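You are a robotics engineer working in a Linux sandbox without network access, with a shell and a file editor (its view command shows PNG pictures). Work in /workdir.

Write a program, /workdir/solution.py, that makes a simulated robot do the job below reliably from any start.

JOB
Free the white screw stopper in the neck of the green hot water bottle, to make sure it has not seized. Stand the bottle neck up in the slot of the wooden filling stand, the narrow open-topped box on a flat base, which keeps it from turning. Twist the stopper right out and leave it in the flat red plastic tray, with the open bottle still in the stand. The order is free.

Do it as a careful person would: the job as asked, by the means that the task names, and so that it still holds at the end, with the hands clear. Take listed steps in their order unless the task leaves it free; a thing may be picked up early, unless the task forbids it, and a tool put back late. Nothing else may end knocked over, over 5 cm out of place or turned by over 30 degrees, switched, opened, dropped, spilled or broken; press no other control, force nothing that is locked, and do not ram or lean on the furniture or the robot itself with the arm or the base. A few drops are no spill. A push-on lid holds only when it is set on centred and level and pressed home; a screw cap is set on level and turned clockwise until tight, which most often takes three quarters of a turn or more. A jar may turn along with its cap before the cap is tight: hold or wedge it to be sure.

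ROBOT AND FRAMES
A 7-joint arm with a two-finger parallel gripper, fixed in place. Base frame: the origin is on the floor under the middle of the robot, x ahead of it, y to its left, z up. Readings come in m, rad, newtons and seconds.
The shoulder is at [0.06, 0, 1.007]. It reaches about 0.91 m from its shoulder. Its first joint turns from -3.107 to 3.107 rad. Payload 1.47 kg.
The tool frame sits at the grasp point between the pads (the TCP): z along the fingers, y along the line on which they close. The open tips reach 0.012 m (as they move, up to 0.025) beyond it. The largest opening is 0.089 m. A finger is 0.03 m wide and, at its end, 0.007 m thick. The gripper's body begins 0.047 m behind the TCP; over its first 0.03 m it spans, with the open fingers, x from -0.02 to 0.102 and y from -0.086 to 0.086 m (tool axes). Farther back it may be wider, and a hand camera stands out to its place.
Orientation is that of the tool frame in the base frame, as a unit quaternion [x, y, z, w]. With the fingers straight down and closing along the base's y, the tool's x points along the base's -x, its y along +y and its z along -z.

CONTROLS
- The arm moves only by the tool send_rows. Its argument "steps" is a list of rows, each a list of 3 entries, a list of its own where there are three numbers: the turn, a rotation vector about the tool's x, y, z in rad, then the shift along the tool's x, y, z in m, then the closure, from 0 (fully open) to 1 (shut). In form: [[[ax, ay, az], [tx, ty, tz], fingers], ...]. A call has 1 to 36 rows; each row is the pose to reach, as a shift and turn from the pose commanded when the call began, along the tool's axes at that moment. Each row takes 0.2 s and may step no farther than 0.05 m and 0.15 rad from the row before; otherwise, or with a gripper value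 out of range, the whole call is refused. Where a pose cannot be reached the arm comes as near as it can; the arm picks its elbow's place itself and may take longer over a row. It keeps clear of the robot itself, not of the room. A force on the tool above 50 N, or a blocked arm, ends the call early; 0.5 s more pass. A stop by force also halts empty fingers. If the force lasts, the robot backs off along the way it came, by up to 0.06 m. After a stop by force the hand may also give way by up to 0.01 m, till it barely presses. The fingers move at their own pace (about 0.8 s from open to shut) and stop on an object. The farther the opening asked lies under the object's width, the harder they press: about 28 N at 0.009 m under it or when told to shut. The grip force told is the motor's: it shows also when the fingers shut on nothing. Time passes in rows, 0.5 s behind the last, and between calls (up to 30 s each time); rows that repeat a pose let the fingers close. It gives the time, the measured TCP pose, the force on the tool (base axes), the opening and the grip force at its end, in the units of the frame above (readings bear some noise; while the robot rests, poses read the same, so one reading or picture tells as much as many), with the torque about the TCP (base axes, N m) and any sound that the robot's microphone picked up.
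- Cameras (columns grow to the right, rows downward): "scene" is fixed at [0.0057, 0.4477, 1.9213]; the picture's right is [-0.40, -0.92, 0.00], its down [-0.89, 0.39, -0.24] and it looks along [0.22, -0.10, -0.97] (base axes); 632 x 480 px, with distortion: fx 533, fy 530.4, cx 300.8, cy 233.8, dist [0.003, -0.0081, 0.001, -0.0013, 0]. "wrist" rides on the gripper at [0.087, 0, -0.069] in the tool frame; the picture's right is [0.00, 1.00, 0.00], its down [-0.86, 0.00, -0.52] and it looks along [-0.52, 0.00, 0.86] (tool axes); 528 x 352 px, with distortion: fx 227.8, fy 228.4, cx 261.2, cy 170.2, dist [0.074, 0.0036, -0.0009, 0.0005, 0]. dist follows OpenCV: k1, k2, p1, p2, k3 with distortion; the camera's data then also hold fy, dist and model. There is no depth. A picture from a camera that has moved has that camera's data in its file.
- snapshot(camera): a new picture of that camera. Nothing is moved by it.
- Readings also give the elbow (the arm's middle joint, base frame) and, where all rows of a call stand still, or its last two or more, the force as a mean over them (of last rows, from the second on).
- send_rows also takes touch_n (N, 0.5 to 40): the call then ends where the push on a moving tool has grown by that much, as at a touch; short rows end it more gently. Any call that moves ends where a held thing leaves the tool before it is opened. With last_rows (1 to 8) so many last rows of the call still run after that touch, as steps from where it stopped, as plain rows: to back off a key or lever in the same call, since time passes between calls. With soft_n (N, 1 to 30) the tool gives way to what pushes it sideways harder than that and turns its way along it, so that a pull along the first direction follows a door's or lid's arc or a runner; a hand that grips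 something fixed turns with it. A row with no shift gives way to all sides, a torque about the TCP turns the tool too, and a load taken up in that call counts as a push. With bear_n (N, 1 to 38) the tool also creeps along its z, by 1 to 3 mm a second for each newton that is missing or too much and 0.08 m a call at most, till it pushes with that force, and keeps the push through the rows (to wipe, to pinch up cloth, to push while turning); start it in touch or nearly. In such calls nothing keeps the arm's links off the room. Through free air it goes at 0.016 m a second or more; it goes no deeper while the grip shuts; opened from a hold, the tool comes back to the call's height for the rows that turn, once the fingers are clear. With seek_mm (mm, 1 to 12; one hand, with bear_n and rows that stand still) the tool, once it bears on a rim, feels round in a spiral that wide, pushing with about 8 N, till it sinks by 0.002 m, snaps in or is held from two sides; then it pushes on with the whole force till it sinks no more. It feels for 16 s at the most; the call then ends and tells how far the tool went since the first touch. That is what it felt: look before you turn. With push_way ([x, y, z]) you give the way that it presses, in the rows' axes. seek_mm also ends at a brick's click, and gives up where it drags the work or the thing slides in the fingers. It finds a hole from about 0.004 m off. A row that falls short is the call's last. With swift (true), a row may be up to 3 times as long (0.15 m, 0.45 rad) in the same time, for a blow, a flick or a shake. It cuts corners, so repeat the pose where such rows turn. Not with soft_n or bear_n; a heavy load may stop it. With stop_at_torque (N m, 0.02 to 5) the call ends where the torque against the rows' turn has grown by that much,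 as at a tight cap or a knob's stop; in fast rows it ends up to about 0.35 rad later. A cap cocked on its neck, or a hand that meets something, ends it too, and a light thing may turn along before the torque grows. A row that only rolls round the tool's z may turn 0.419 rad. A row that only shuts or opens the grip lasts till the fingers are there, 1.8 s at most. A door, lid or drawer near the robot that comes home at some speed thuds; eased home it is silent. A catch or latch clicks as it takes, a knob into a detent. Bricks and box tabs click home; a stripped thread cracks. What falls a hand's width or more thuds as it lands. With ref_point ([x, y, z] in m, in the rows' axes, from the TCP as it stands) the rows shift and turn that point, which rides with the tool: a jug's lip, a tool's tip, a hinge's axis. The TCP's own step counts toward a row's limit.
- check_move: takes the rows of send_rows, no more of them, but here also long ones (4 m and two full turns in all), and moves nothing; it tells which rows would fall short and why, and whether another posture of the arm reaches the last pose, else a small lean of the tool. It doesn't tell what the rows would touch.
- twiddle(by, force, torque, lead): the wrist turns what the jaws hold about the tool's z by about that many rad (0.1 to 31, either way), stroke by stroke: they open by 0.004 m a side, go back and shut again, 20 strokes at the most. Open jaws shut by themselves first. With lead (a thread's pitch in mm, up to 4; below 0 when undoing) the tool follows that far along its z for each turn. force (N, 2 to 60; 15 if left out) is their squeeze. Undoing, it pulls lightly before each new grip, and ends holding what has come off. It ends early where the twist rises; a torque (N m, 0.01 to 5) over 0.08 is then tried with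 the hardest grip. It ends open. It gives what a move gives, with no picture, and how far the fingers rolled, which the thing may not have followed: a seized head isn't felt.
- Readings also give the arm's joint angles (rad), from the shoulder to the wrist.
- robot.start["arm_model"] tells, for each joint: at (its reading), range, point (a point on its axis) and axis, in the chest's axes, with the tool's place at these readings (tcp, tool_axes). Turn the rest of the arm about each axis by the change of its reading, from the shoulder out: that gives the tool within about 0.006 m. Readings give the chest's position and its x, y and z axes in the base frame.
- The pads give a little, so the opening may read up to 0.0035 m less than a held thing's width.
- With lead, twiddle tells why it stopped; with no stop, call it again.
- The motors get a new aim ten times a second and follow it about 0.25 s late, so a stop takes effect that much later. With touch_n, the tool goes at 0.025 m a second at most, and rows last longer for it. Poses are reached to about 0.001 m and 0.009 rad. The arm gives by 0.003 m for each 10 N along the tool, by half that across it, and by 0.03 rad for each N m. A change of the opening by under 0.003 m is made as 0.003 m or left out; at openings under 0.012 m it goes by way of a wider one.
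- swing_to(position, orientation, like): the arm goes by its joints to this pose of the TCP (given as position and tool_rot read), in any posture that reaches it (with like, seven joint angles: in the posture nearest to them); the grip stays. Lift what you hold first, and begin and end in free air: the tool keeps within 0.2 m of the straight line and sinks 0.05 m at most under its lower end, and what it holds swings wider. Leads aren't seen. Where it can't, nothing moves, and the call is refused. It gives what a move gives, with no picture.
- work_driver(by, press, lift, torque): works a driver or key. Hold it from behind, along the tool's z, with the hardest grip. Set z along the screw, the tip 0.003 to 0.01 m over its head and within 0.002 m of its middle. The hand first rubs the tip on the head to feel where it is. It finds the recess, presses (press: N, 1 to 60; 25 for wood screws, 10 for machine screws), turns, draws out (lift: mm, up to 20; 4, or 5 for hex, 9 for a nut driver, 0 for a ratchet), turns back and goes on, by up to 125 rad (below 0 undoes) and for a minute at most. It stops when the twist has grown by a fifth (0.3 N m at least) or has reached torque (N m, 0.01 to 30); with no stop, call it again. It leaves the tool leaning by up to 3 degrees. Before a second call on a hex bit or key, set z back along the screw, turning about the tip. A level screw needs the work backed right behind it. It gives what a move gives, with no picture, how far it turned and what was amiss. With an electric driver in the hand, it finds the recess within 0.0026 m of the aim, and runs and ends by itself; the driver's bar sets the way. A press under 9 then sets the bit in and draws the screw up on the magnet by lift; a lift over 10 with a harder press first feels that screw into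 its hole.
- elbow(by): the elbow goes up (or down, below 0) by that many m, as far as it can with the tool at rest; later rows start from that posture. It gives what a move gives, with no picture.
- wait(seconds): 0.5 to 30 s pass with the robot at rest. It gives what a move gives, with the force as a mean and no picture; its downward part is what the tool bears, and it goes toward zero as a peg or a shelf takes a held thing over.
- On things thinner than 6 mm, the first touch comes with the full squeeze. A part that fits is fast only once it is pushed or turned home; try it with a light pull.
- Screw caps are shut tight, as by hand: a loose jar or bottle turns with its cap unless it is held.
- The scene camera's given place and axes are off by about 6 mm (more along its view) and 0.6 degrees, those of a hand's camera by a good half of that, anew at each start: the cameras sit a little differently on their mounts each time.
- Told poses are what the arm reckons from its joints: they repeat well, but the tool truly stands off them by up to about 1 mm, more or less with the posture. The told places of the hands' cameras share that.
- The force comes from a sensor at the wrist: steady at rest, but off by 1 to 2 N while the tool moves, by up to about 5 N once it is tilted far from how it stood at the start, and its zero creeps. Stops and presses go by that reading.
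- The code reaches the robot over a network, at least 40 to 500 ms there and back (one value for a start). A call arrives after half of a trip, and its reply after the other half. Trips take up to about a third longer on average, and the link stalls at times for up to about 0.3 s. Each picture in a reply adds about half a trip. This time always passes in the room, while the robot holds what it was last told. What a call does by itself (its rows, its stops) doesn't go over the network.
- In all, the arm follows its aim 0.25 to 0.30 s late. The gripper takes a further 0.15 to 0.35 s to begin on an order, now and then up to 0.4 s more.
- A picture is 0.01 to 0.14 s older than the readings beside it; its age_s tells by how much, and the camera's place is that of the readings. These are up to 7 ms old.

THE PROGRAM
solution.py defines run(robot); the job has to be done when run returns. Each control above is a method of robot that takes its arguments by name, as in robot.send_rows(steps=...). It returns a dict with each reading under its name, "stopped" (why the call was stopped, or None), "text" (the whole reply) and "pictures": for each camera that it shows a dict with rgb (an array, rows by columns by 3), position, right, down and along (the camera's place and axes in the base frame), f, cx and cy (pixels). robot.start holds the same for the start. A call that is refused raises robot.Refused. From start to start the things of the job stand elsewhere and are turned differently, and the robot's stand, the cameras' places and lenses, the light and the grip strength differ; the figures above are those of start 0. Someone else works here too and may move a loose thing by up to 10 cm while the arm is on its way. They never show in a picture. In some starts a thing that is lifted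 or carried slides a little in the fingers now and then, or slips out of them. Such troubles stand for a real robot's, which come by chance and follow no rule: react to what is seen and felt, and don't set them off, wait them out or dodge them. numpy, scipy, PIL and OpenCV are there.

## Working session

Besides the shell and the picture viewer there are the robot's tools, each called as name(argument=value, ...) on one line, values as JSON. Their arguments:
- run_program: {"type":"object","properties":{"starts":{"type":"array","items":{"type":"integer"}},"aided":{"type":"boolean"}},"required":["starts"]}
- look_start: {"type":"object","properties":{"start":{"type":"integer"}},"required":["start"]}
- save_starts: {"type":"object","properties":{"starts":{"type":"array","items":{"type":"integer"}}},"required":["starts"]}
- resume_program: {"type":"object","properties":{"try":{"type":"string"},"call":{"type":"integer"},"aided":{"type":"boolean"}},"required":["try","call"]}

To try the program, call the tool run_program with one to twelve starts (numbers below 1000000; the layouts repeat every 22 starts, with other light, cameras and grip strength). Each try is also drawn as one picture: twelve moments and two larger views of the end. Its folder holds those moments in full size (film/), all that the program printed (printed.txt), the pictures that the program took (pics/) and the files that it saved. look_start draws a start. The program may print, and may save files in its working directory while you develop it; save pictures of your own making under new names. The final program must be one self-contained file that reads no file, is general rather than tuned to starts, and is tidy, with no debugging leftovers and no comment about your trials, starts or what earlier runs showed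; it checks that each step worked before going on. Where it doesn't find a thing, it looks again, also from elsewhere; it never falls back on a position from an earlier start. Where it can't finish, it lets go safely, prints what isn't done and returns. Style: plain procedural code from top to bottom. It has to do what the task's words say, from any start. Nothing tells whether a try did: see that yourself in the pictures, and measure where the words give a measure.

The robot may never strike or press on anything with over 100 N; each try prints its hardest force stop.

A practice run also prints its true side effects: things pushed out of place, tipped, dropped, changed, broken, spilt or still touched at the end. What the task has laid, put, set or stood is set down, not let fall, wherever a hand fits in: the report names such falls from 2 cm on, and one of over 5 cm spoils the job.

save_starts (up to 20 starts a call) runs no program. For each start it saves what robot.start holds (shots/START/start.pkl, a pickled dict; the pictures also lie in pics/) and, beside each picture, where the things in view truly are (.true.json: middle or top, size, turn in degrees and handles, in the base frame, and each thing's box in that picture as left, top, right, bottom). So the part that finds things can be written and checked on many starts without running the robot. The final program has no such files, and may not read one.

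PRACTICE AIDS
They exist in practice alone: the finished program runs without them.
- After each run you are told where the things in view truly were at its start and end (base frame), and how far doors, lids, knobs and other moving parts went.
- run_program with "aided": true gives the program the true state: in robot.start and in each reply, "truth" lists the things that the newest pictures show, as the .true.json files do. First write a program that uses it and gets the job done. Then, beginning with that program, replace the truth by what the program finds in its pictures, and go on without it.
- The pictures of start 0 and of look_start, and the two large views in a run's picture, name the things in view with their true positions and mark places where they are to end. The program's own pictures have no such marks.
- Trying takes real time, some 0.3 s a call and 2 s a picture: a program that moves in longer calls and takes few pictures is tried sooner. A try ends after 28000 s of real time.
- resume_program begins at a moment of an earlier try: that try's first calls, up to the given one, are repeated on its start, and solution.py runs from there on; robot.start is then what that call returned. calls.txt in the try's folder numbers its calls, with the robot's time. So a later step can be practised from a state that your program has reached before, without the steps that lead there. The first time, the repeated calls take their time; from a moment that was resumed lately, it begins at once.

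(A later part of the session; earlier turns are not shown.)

View /tmp/m0.png

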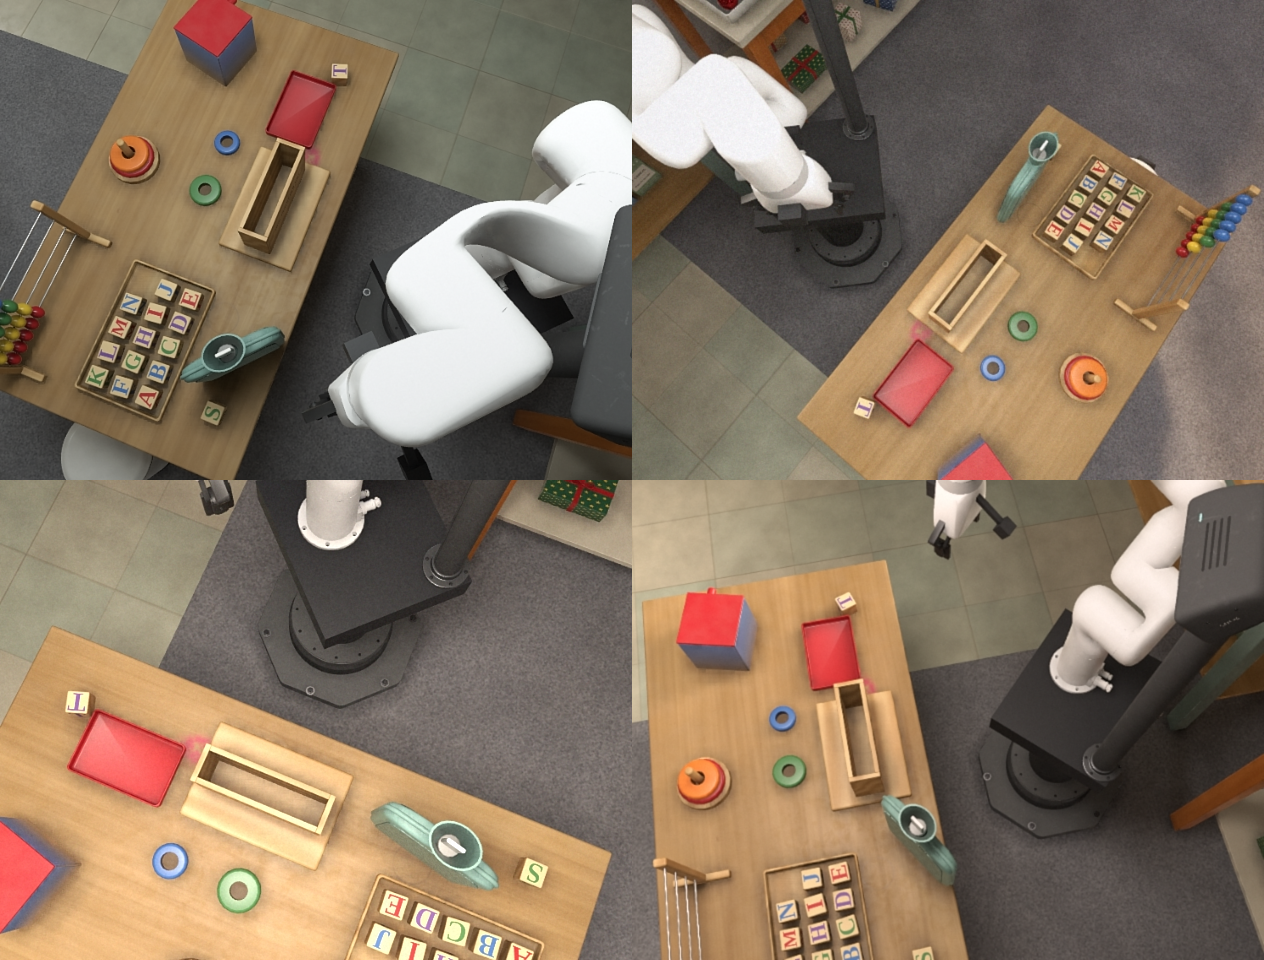

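View /tmp/m1.png

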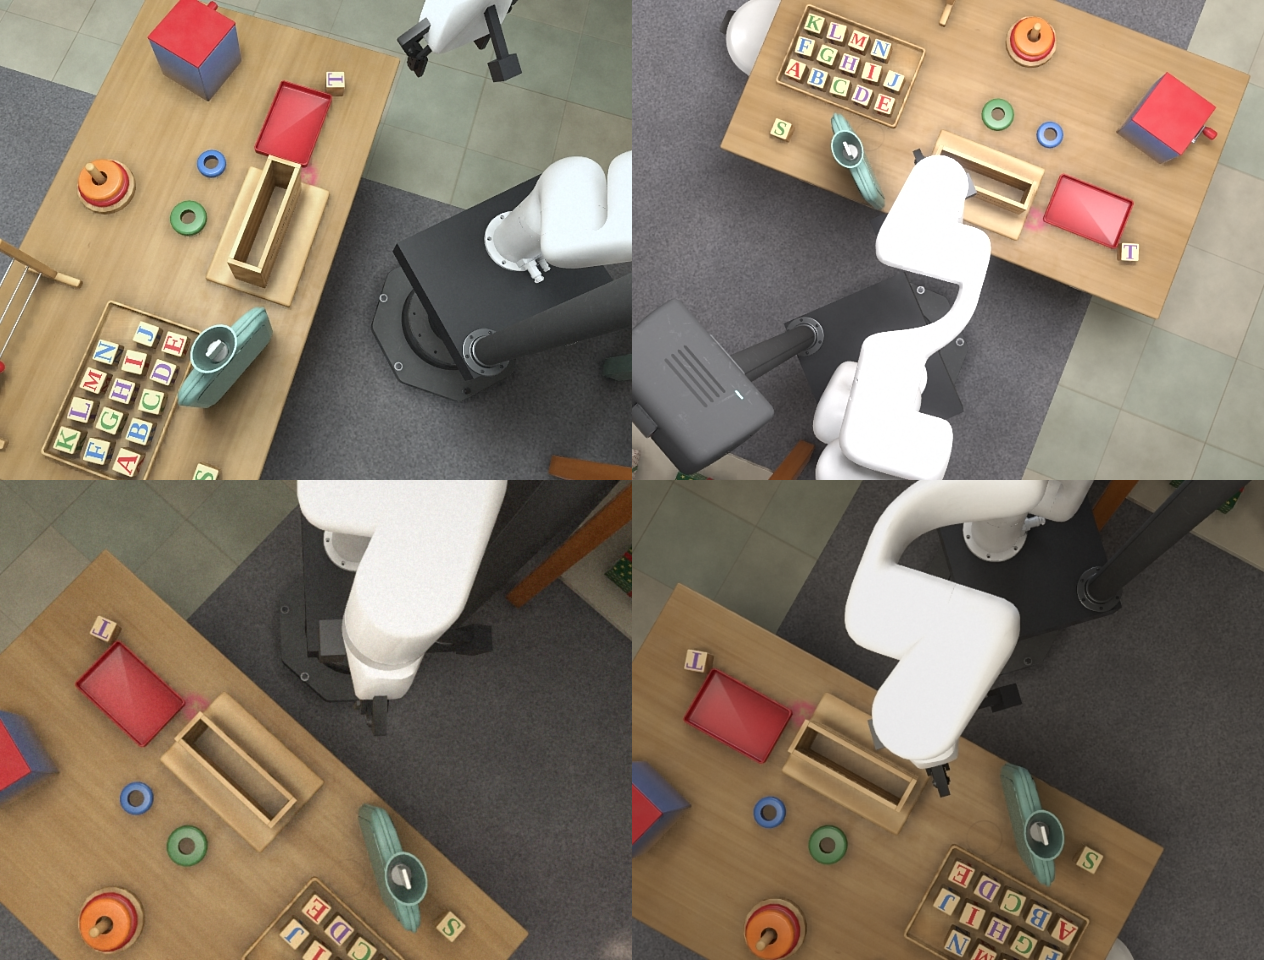

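View /tmp/m2.png

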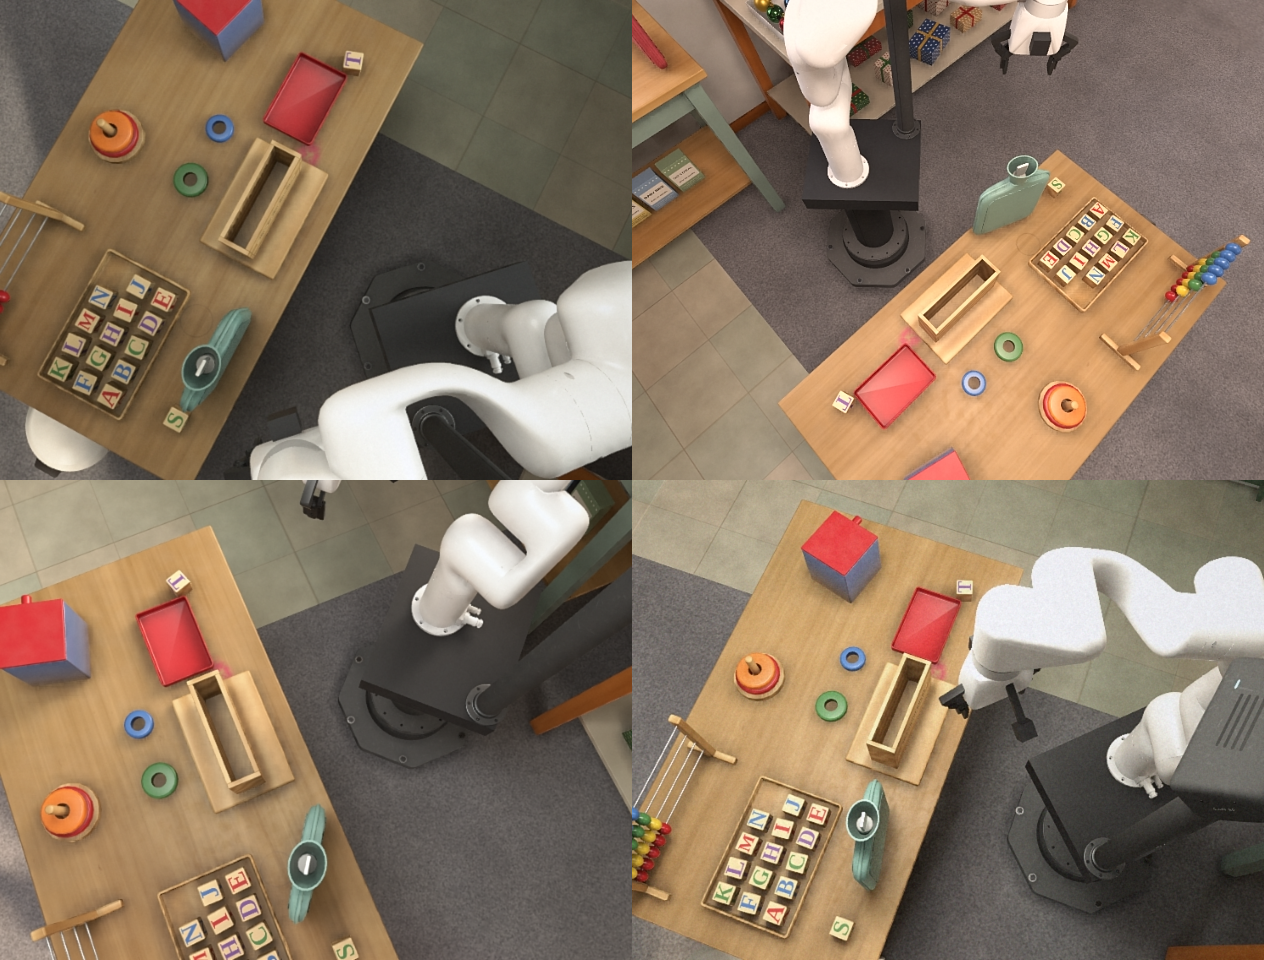

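View /tmp/m3.png

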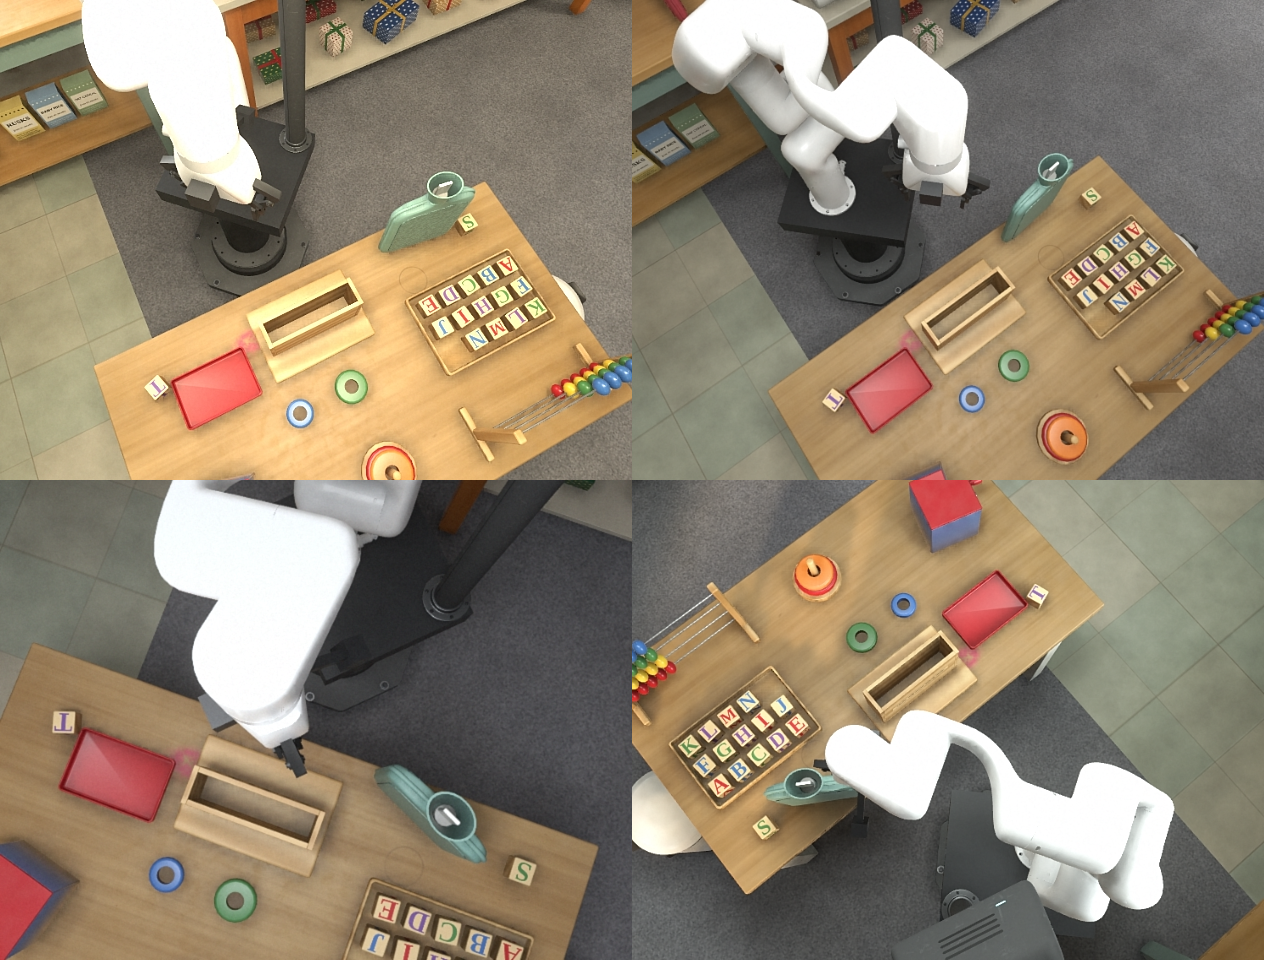

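View /tmp/m4.png

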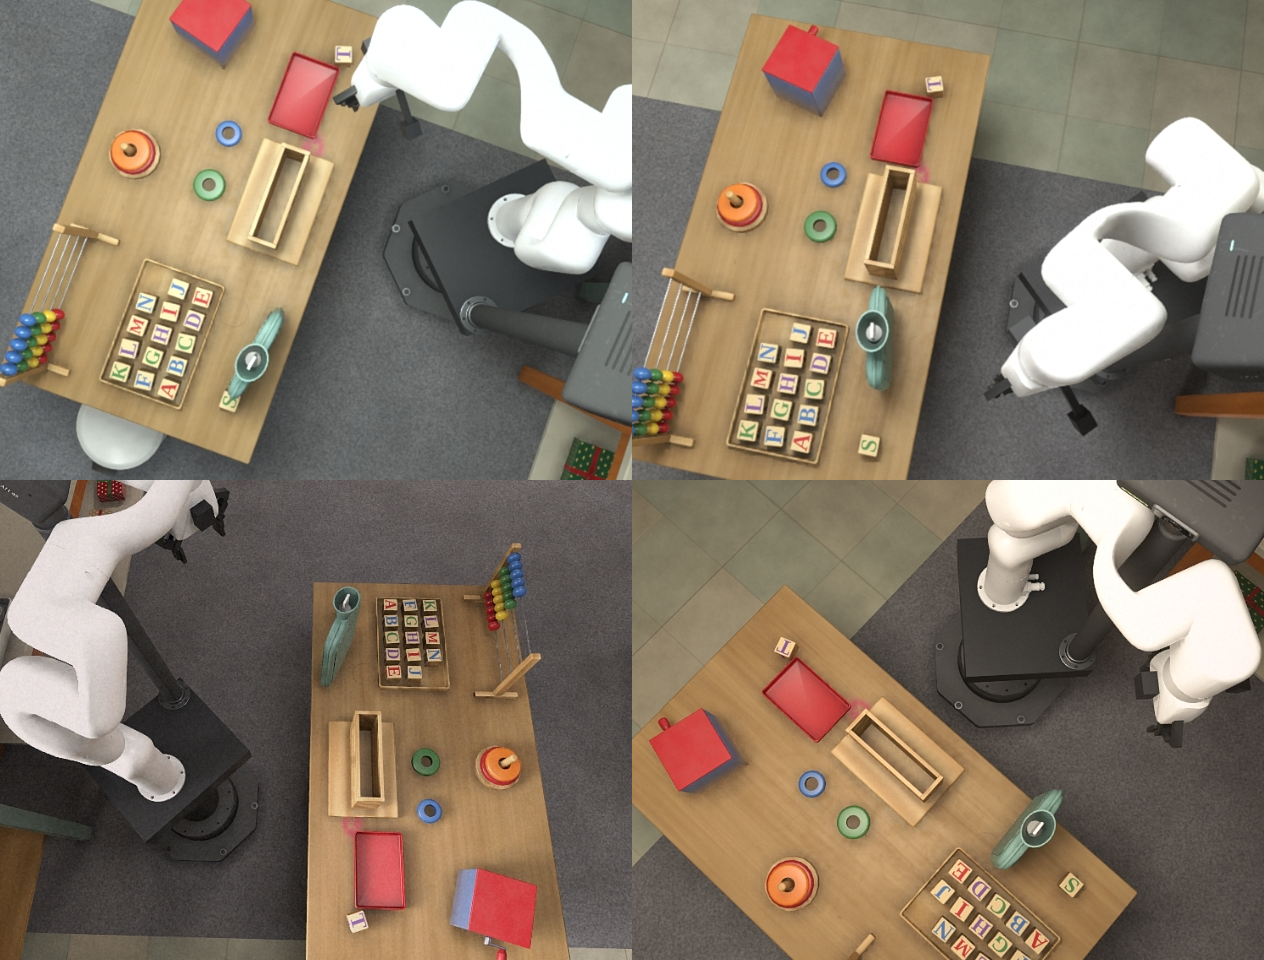

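```bash
cd /workdir; mkdir -p dev; cat > dev/common.py <<'E'
import numpy as np, pickle
from scipy.spatial.transform import Rotation as Rot
np.set_printoptions(precision=4,suppress=True,linewidth=200)
S={}
def pose(r): return np.array(r['position']),Rot.from_quat(r['tool_rot']).as_matrix()
def down(yaw,tilt=0):
    x=np.array([np.cos(yaw),np.sin(yaw),0]);z=np.array([0,0,-1.])
    return np.c_[x,np.cross(z,x),z]@Rot.from_rotvec([0,tilt,0]).as_matrix()
def show(tag,r):
    print(tag,'|',r['text'].replace('\n',' ; '))
def move(robot,p,R,g,step=0.04,turn=0.14,hold=0,**kw):
    while True:
        p0,R0=pose(S['r'])
        d=R0.T@(np.array(p)-p0); a=Rot.from_matrix(R0.T@R).as_rotvec()
        n=int(max(1,np.ceil(np.linalg.norm(d)/step),np.ceil(np.linalg.norm(a)/turn)))
        rows=[[list(a*min(k,n)/n),list(d*min(k,n)/n),g] for k in range(1,n+1+hold)]
        r=robot.send_rows(steps=rows[:36],**kw); S['r']=r
        if len(rows)<=36 or r['stopped']: return r
def snap(robot,name,cam='wrist'):
    r=robot.snapshot(camera=cam)
    pickle.dump(r,open(name+'.pkl','wb'))
    return r
def truth(r,name):
    for t in r['truth']:
        if t['name']==name: return t
E
cat > dev/e1.py <<'E'
def run(robot):
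    S['r']=robot.start
    print(robot.start['truth'])
    b=truth(robot.start,'hot water bottle'); c=np.array(b['centre']); yaw=np.radians(b['yaw'])
    top=np.array([c[0],c[1],1.036])
    r=move(robot,top+[0,0,0.15],down(yaw),0); show('a',r); print(r.keys(), r['pictures'].keys())
    r=snap(robot,'a'); show('snap',r)
    r=move(robot,top+[0,0,0.06],down(yaw),0); snap(robot,'b')
    r=move(robot,top+[0,0,0.06],down(yaw),0.5,hold=4); show('half',r); snap(robot,'b2')
    r=move(robot,top+[0,0,0.06],down(yaw),0.8,hold=4); show('.8',r); snap(robot,'b3')
    r=move(robot,top+[0,0,0.06],down(yaw),1,hold=4); show('1',r); snap(robot,'b4')
    r=move(robot,top+[0,0,0.06],down(yaw-1.57),0); snap(robot,'c');show('c',r)
    def view(name,tgt,yw,tilt,dist):
        R=down(yw,tilt)
        al=R@np.array([-0.5185,0,0.8551]); cam=np.array(tgt)-al*dist
        r=move(robot,cam-R@np.array([0.087,0,-0.069]),R,0); show(name,r); snap(robot,name)
    view('d',top,yaw,0.545,0.16)
    view('e',top,yaw,0.545,0.135)
    move(robot,top+[0,0,0.15],down(yaw),0)
    st=np.array([0.368,0.368,0.868])
    move(robot,st+[0,0,0.3],down(np.radians(-45)),0); snap(robot,'f')
    move(robot,st+[0,0,0.16],down(np.radians(-45)),0); snap(robot,'g')
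    view('h',st,np.radians(-135),0.545,0.25)
    view('i',st,np.radians(-135),0.545,0.18)
    move(robot,[0.3,0.5,1.1],down(np.radians(-45)),0)
    view('j',top-[0,0,0.04],yaw+1.57,-0.9,0.2)
    view('k',top-[0,0,0.1],yaw+1.57,-1.0,0.25)
    snap(robot,'s','scene')
    move(robot,[0.3,0.5,1.15],down(np.radians(-45)),0)
    view('l',[0.574,0.212,0.73],np.radians(-135),0.545,0.35)
E
cat dev/common.py dev/e1.py > solution.py
```

```text
(no output)
```

run_program(starts=[0], aided=true)

```text
start 0: the program ran to its end; ended at 46 s after 34 calls; force stops 0; side effects: none; picture: runs/002_start0/film.png
truly, at the start (base frame, m): hot water bottle middle [0.082, 0.564, 0.878], turned -88.0 degrees; filling stand slot top [0.368, 0.368, 0.738], turned -45.0 degrees; hot water bottle stopper middle [0.082, 0.564, 1.011], turned -88.0 degrees; finished plaques tray middle [0.574, 0.212, 0.73], turned -45.0 degrees
truly, at the end (base frame, m): hot water bottle middle [0.082, 0.564, 0.878], turned -88.0 degrees; filling stand slot top [0.368, 0.368, 0.738], turned -45.0 degrees; hot water bottle stopper middle [0.082, 0.564, 1.011], turned -88.0 degrees; finished plaques tray middle [0.574, 0.212, 0.73], turned -45.0 degrees; filling stand middle [0.368, 0.368, 0.794], turned -45.0 degrees; stacking ring middle [0.566, 0.41, 0.729], turned -45.0 degrees; stacking ring middle [0.474, 0.502, 0.729], turned -45.0 degrees; pop-up box lid middle [0.799, 0.333, 0.845], turned to 0.2 degrees (shut 0.0, open 100.0); letter block middle [0.617, 0.089, 0.74], turned -26.0 degrees; stacking ring middle [0.615, 0.63, 0.765], turned -45.0 degrees; stacking ring middle [0.615, 0.63, 0.747], turned -45.0 degrees; pop-up box middle [0.799, 0.333, 0.785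], turned -60.0 degrees; ring stacker middle [0.615, 0.63, 0.777], turned -45.0 degrees; letter block middle [0.24, 0.622, 0.745], turned -42.0 degrees; letter block middle [0.281, 0.663, 0.745], turned -45.0 degrees
truly, parts that move: pop-up box lid turns from 0 (shut) to 100 (open) degrees: 0.2 at the start, 0.2 to 0.2 on the way, 0.2 at the end
 joint angles: [0.52, 1.388, 2.311, 0.682, -1.695, 2.66, -2.519] ; elbow: [0.285, 0.174, 1.095] ; joints allow a turn about the tool's z of: [5.236, -0.524] ; chest position: [-0.0, 0.0, 1.007] ; chest axes: [[1.0, -0.0001, 0.0], [0.0001, 1.0, 0.0], [0.0, 0.0, 1.0]]
i | t: 34.4 ; position: [0.3952, 0.3953, 0.944] ; tool_rot: [-0.371, 0.889, -0.104, -0.248] ; ft_force: [0.9, -0.3, 0.8] ; wrist_torque: [0.08, 0.07, -0.06] ; width: 0.0887 ; grip_force: 0.2 ; joint angles: [0.419, 1.625, 2.358, 0.976, -1.7, 2.627, -2.409] ; elbow: [0.3141, 0.153, 1.028] ; joints allow a turn about the tool's z of: [5.061, -0.524] ; chest position: [-0.0, 0.0, 1.007] ; chest axes: [[1.0, 0.0, 0.0], [0.0, 1.0, 0.0], [0.0, 0.0, 1.0]]
j | t: 38.5 ; position: [0.347, 0.4469, 1.0197] ; tool_rot: [0.706, -0.693, 0.052, 0.139] ; ft_force: [0.5, 0.0, 0.4] ; wrist_torque: [0.02, 0.05, -0.01] ; width: 0.0887 ; grip_force: 0.0 ; joint angles: [0.421, 1.393, 2.159, 1.105, -1.501, 2.442, -3.065] ; elbow: [0.3007, 0.155, 1.088] ; out of reach, approached as far as the arm can: row 1 (row 1: joint 7 at its end (1 is at the shoulder); short by 0.014 m and 0.122 rad) ; joints allow a turn about the tool's z of: [6.109, 0.0] ; chest position: [-0.0, 0.0, 1.007] ; chest axes: [[1.0, 0.0, 0.0], [0.0, 1.0, 0.0], [0.0, 0.0, 1.0]]
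k | t: 40.4 ; position: [0.346, 0.4473, 1.019] ; tool_rot: [0.707, -0.692, 0.048, 0.14] ; ft_force: [0.7, -0.2, 0.0] ; wrist_torque: [0.03, 0.1, -0.03] ; width: 0.0887 ; grip_force: 0.0 ; joint angles: [0.436, 1.426, 2.213, 1.11, -1.548, 2.471, -3.06] ; elbow: [0.3011, 0.159, 1.0799] ; out of reach, approached as far as the arm can: row 1 (row 1: joint 7 at its end (1 is at the shoulder); short by 0.012 m and 0.122 rad) ; joints allow a turn about the tool's z of: [6.109, 0.0] ; chest position: [-0.0, 0.0, 1.007] ; chest axes: [[1.0, 0.0, 0.0], [0.0, 1.0, 0.0], [0.0, 0.0, 1.0]]
l | t: 44.7 ; position: [0.4673, 0.3471, 0.9973] ; tool_rot: [-0.557, 0.804, -0.072, -0.195] ; ft_force: [0.4, -0.4, 0.4] ; wrist_torque: [0.06, 0.03, -0.01] ; width: 0.0887 ; grip_force: 0.1 ; joint angles: [0.253, 1.405, 2.149, 0.942, -1.63, 2.536, -3.058] ; elbow: [0.3239, 0.114, 1.0841] ; out of reach, approached as far as the arm can: row 5 (row 5: joint 7 at its end (1 is at the shoulder); short by 0.027 m and 0.07 rad) ; joints allow a turn about the tool's z of: [6.109, 0.0] ; chest position: [0.0001, 0.0, 1.007] ; chest axes: [[1.0, -0.0001, -0.0001], [0.0001, 1.0, 0.0], [0.0001, 0.0, 1.0]]
```

```bash
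cd /workdir; ls runs/002_start0 runs/002_start0/pics; cut -c1-420 runs/002_start0/printed.txt | head -14; cat runs/002_start0/calls.txt | head -20 | cut -c1-200
cat > dev/mont.py <<'E'
import sys,pickle,cv2,numpy as np
d=sys.argv[1];cols=int(sys.argv[2]);sc=float(sys.argv[3]);ims=[]
for n in sys.argv[4:]:
    if n.endswith('.png'): im=cv2.imread(f'{d}/{n}')
    else:
        r=pickle.load(open(f'{d}/{n}.pkl','rb')); im=list(r['pictures'].values())[0]['rgb'][...,::-1].copy()
    im=cv2.resize(im,(int(528*sc),int(352*sc)),interpolation=cv2.INTER_CUBIC)
    cv2.putText(im,n,(5,20),0,0.6,(0,255,255),2);ims.append(im)
while len(ims)%cols: ims.append(ims[0]*0)
cv2.imwrite('/tmp/m.png',np.vstack([np.hstack(ims[i:i+cols]) for i in range(0,len(ims),cols)]))
E
python3 dev/mont.py runs/002_start0 3 1 a b b2 b3 b4 c d e f g h i
```

```text
runs/002_start0:
a.pkl
b.pkl
b2.pkl
b3.pkl
b4.pkl
c.pkl
calls.txt
d.pkl
e.pkl
f.pkl
film
film.png
g.pkl
h.pkl
i.pkl
j.pkl
k.pkl
l.pkl
pics
printed.txt
s.pkl
solution.py

runs/002_start0/pics:
000_scene.json
000_scene.png
000_wrist.json
000_wrist.png
002_wrist.json
002_wrist.png
005_wrist.json
005_wrist.png
007_wrist.json
007_wrist.png
010_wrist.json
010_wrist.png
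012_wrist.json
012_wrist.png
015_wrist.json
015_wrist.png
017_wrist.json
017_wrist.png
019_wrist.json
019_wrist.png
023_wrist.json
023_wrist.png
026_wrist.json
026_wrist.png
028_wrist.json
028_wrist.png
031_wrist.json
031_wrist.png
035_wrist.json
035_wrist.png
037_wrist.json
037_wrist.png
038_scene.json
038_scene.png
041_wrist.json
041_wrist.png
[{'name': 'hot water bottle', 'centre': [0.082, 0.564, 0.878], 'size': [0.19, 0.062, 0.316], 'yaw': -88.0, 'tilt': 0, 'foot_top_z': [0.72, 1.036]}, {'name': 'filling stand slot', 'top': [0.368, 0.368, 0.738], 'size': [0.204, 0.046], 'yaw': -45.0}, {'name': 'hot water bottle stopper', 'centre': [0.082, 0.564, 1.011], 'size': [0.031, 0.031, 0.058], 'yaw': -88.0, 'tilt': 0, 'foot_top_z': [0.982, 1.04]}, {'name': 'finish
a | t: 3.4 ; position: [0.0843, 0.5645, 1.1854] ; tool_rot: [0.717, -0.697, -0.001, -0.001] ; ft_force: [1.6, 0.1, -1.0] ; wrist_torque: [-0.01, 0.19, 0.01] ; width: 0.0887 ; grip_force: 0.1 ; joint angles: [1.306, 0.679, 0.745, 0.487, -0.504, 2.059, -3.068] ; elbow: [0.0821, 0.216, 1.2108] ; joints allow a turn about the tool's z of: [6.283, 0.0] ; chest position: [0.0002, 0.0, 1.007] ; chest axes: [[1.0, -0.0001, -
dict_keys(['stopped', 'text', 't', 'position', 'tool_rot', 'ft_force', 'wrist_torque', 'width', 'grip_force', 'joint angles', 'elbow', "joints allow a turn about the tool's z of", 'chest position', 'chest axes', 'truth', 'pictures']) dict_keys([])
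snap | taken
half | t: 8.2 ; position: [0.0822, 0.5647, 1.0956] ; tool_rot: [0.721, -0.693, 0.001, 0.001] ; ft_force: [0.3, 0.0, 0.1] ; mean force: [0.24, 0.19, 0.07] ; wrist_torque: [0.0, 0.04, 0.01] ; width: 0.045 ; grip_force: 0.2 ; joint angles: [0.848, 0.504, 1.019, 1.22, -0.426, 1.635, -2.972] ; elbow: [0.136, 0.1539, 1.25] ; joints allow a turn about the tool's z of: [6.283, -0.175] ; chest position: [-0.0, 0.0, 1.007] ; c
.8 | t: 10.8 ; position: [0.0822, 0.5647, 1.0956] ; tool_rot: [0.718, -0.696, 0.001, 0.0] ; ft_force: [0.1, -0.2, -0.2] ; mean force: [0.19, -0.02, -0.17] ; wrist_torque: [0.03, 0.01, 0.01] ; width: 0.0177 ; grip_force: 0.1 ; joint angles: [0.848, 0.503, 1.019, 1.22, -0.424, 1.635, -2.965] ; elbow: [0.136, 0.1539, 1.25] ; joints allow a turn about the tool's z of: [6.283, -0.175] ; chest position: [-0.0, 0.0, 1.007] 
1 | t: 13.4 ; position: [0.0818, 0.5634, 1.0964] ; tool_rot: [0.718, -0.696, 0.001, 0.001] ; ft_force: [0.1, 0.0, -1.0] ; mean force: [0.06, 0.09, -0.92] ; wrist_torque: [0.0, 0.01, 0.01] ; width: 0.0 ; grip_force: 22.2 ; joint angles: [0.846, 0.499, 1.021, 1.223, -0.422, 1.635, -2.965] ; elbow: [0.1359, 0.153, 1.2511] ; joints allow a turn about the tool's z of: [6.283, -0.175] ; chest position: [-0.0, 0.0, 1.007] ;
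c | t: 17.4 ; position: [0.0822, 0.564, 1.0958] ; tool_rot: [-0.019, 1.0, 0.002, 0.0] ; ft_force: [0.3, -0.3, -0.1] ; wrist_torque: [0.04, 0.03, 0.01] ; width: 0.0887 ; grip_force: 0.2 ; joint angles: [0.986, 0.414, 0.763, 1.239, -0.283, 1.592, -1.482] ; elbow: [0.1139, 0.1468, 1.2598] ; joints allow a turn about the tool's z of: [4.712, -1.745] ; chest position: [-0.0, 0.0, 1.007] ; chest axes: [[1.0, 0.0, 0.0], [0.
d | t: 20.0 ; position: [0.0817, 0.5775, 1.0939] ; tool_rot: [-0.293, 0.95, -0.074, -0.075] ; ft_force: [0.3, -0.2, -0.3] ; wrist_torque: [0.01, 0.05, 0.01] ; width: 0.0883 ; grip_force: 0.1 ; joint angles: [1.361, 0.888, 0.658, 0.365, -0.414, 2.133, -2.087] ; elbow: [0.081, 0.2551, 1.1602] ; out of reach, approached as far as the arm can: row 5 (row 5: the arm is stretched; short by 0.003 m and 0.087 rad) ; joints a
e | t: 22.0 ; position: [0.0811, 0.5758, 1.0927] ; tool_rot: [-0.297, 0.949, -0.078, -0.077] ; ft_force: [0.4, 0.2, 0.0] ; wrist_torque: [-0.04, 0.06, 0.0] ; width: 0.0887 ; grip_force: 0.1 ; joint angles: [1.349, 0.876, 0.663, 0.394, -0.405, 2.126, -2.087] ; elbow: [0.0842, 0.2531, 1.163] ; out of reach, approached as far as the arm can: row 1 (row 1: the arm is stretched; short by 0.004 m and 0.122 rad) ; joints al
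h | t: 32.4 ; position: [0.3941, 0.3955, 1.0131] ; tool_rot: [-0.368, 0.889, -0.102, -0.252] ; ft_force: [0.5, 0.0, 0.7] ; wrist_torque: [0.03, 0.03, -0.04] ; width: 0.0887 ; grip_force: 0.0 ; joint angles: [0.52, 1.388, 2.311, 0.682, -1.695, 2.66, -2.519] ; elbow: [0.285, 0.174, 1.095] ; joints allow a turn about the tool's z of: [5.236, -0.524] ; chest position: [-0.0, 0.0, 1.007] ; chest axes: [[1.0, -0.0001, 0.0]
i | t: 34.4 ; position: [0.3952, 0.3953, 0.944] ; tool_rot: [-0.371, 0.889, -0.104, -0.248] ; ft_force: [0.9, -0.3, 0.8] ; wrist_torque: [0.08, 0.07, -0.06] ; width: 0.0887 ; grip_force: 0.2 ; joint angles: [0.419, 1.625, 2.358, 0.976, -1.7, 2.627, -2.409] ; elbow: [0.3141, 0.153, 1.028] ; joints allow a turn about the tool's z of: [5.061, -0.524] ; chest position: [-0.0, 0.0, 1.007] ; chest axes: [[1.0, 0.0, 0.0], [
j | t: 38.5 ; position: [0.347, 0.4469, 1.0197] ; tool_rot: [0.706, -0.693, 0.052, 0.139] ; ft_force: [0.5, 0.0, 0.4] ; wrist_torque: [0.02, 0.05, -0.01] ; width: 0.0887 ; grip_force: 0.0 ; joint angles: [0.421, 1.393, 2.159, 1.105, -1.501, 2.442, -3.065] ; elbow: [0.3007, 0.155, 1.088] ; out of reach, approached as far as the arm can: row 1 (row 1: joint 7 at its end (1 is at the shoulder); short by 0.014 m and 0.12
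k | t: 40.4 ; position: [0.346, 0.4473, 1.019] ; tool_rot: [0.707, -0.692, 0.048, 0.14] ; ft_force: [0.7, -0.2, 0.0] ; wrist_torque: [0.03, 0.1, -0.03] ; width: 0.0887 ; grip_force: 0.0 ; joint angles: [0.436, 1.426, 2.213, 1.11, -1.548, 2.471, -3.06] ; elbow: [0.3011, 0.159, 1.0799] ; out of reach, approached as far as the arm can: row 1 (row 1: joint 7 at its end (1 is at the shoulder); short by 0.012 m and 0.122 r
1 3.4 s send_rows
2 3.9 s snapshot
3 5.6 s send_rows
4 6.0 s snapshot
5 8.2 s send_rows
6 8.7 s snapshot
7 10.8 s send_rows
8 11.2 s snapshot
9 13.4 s send_rows
10 13.8 s snapshot
11 17.4 s send_rows
12 17.8 s snapshot
13 20.0 s send_rows
14 20.5 s snapshot
15 22.0 s send_rows
16 22.4 s snapshot
17 25.3 s send_rows
18 27.2 s send_rows
19 27.7 s snapshot
20 29.1 s send_rows
```

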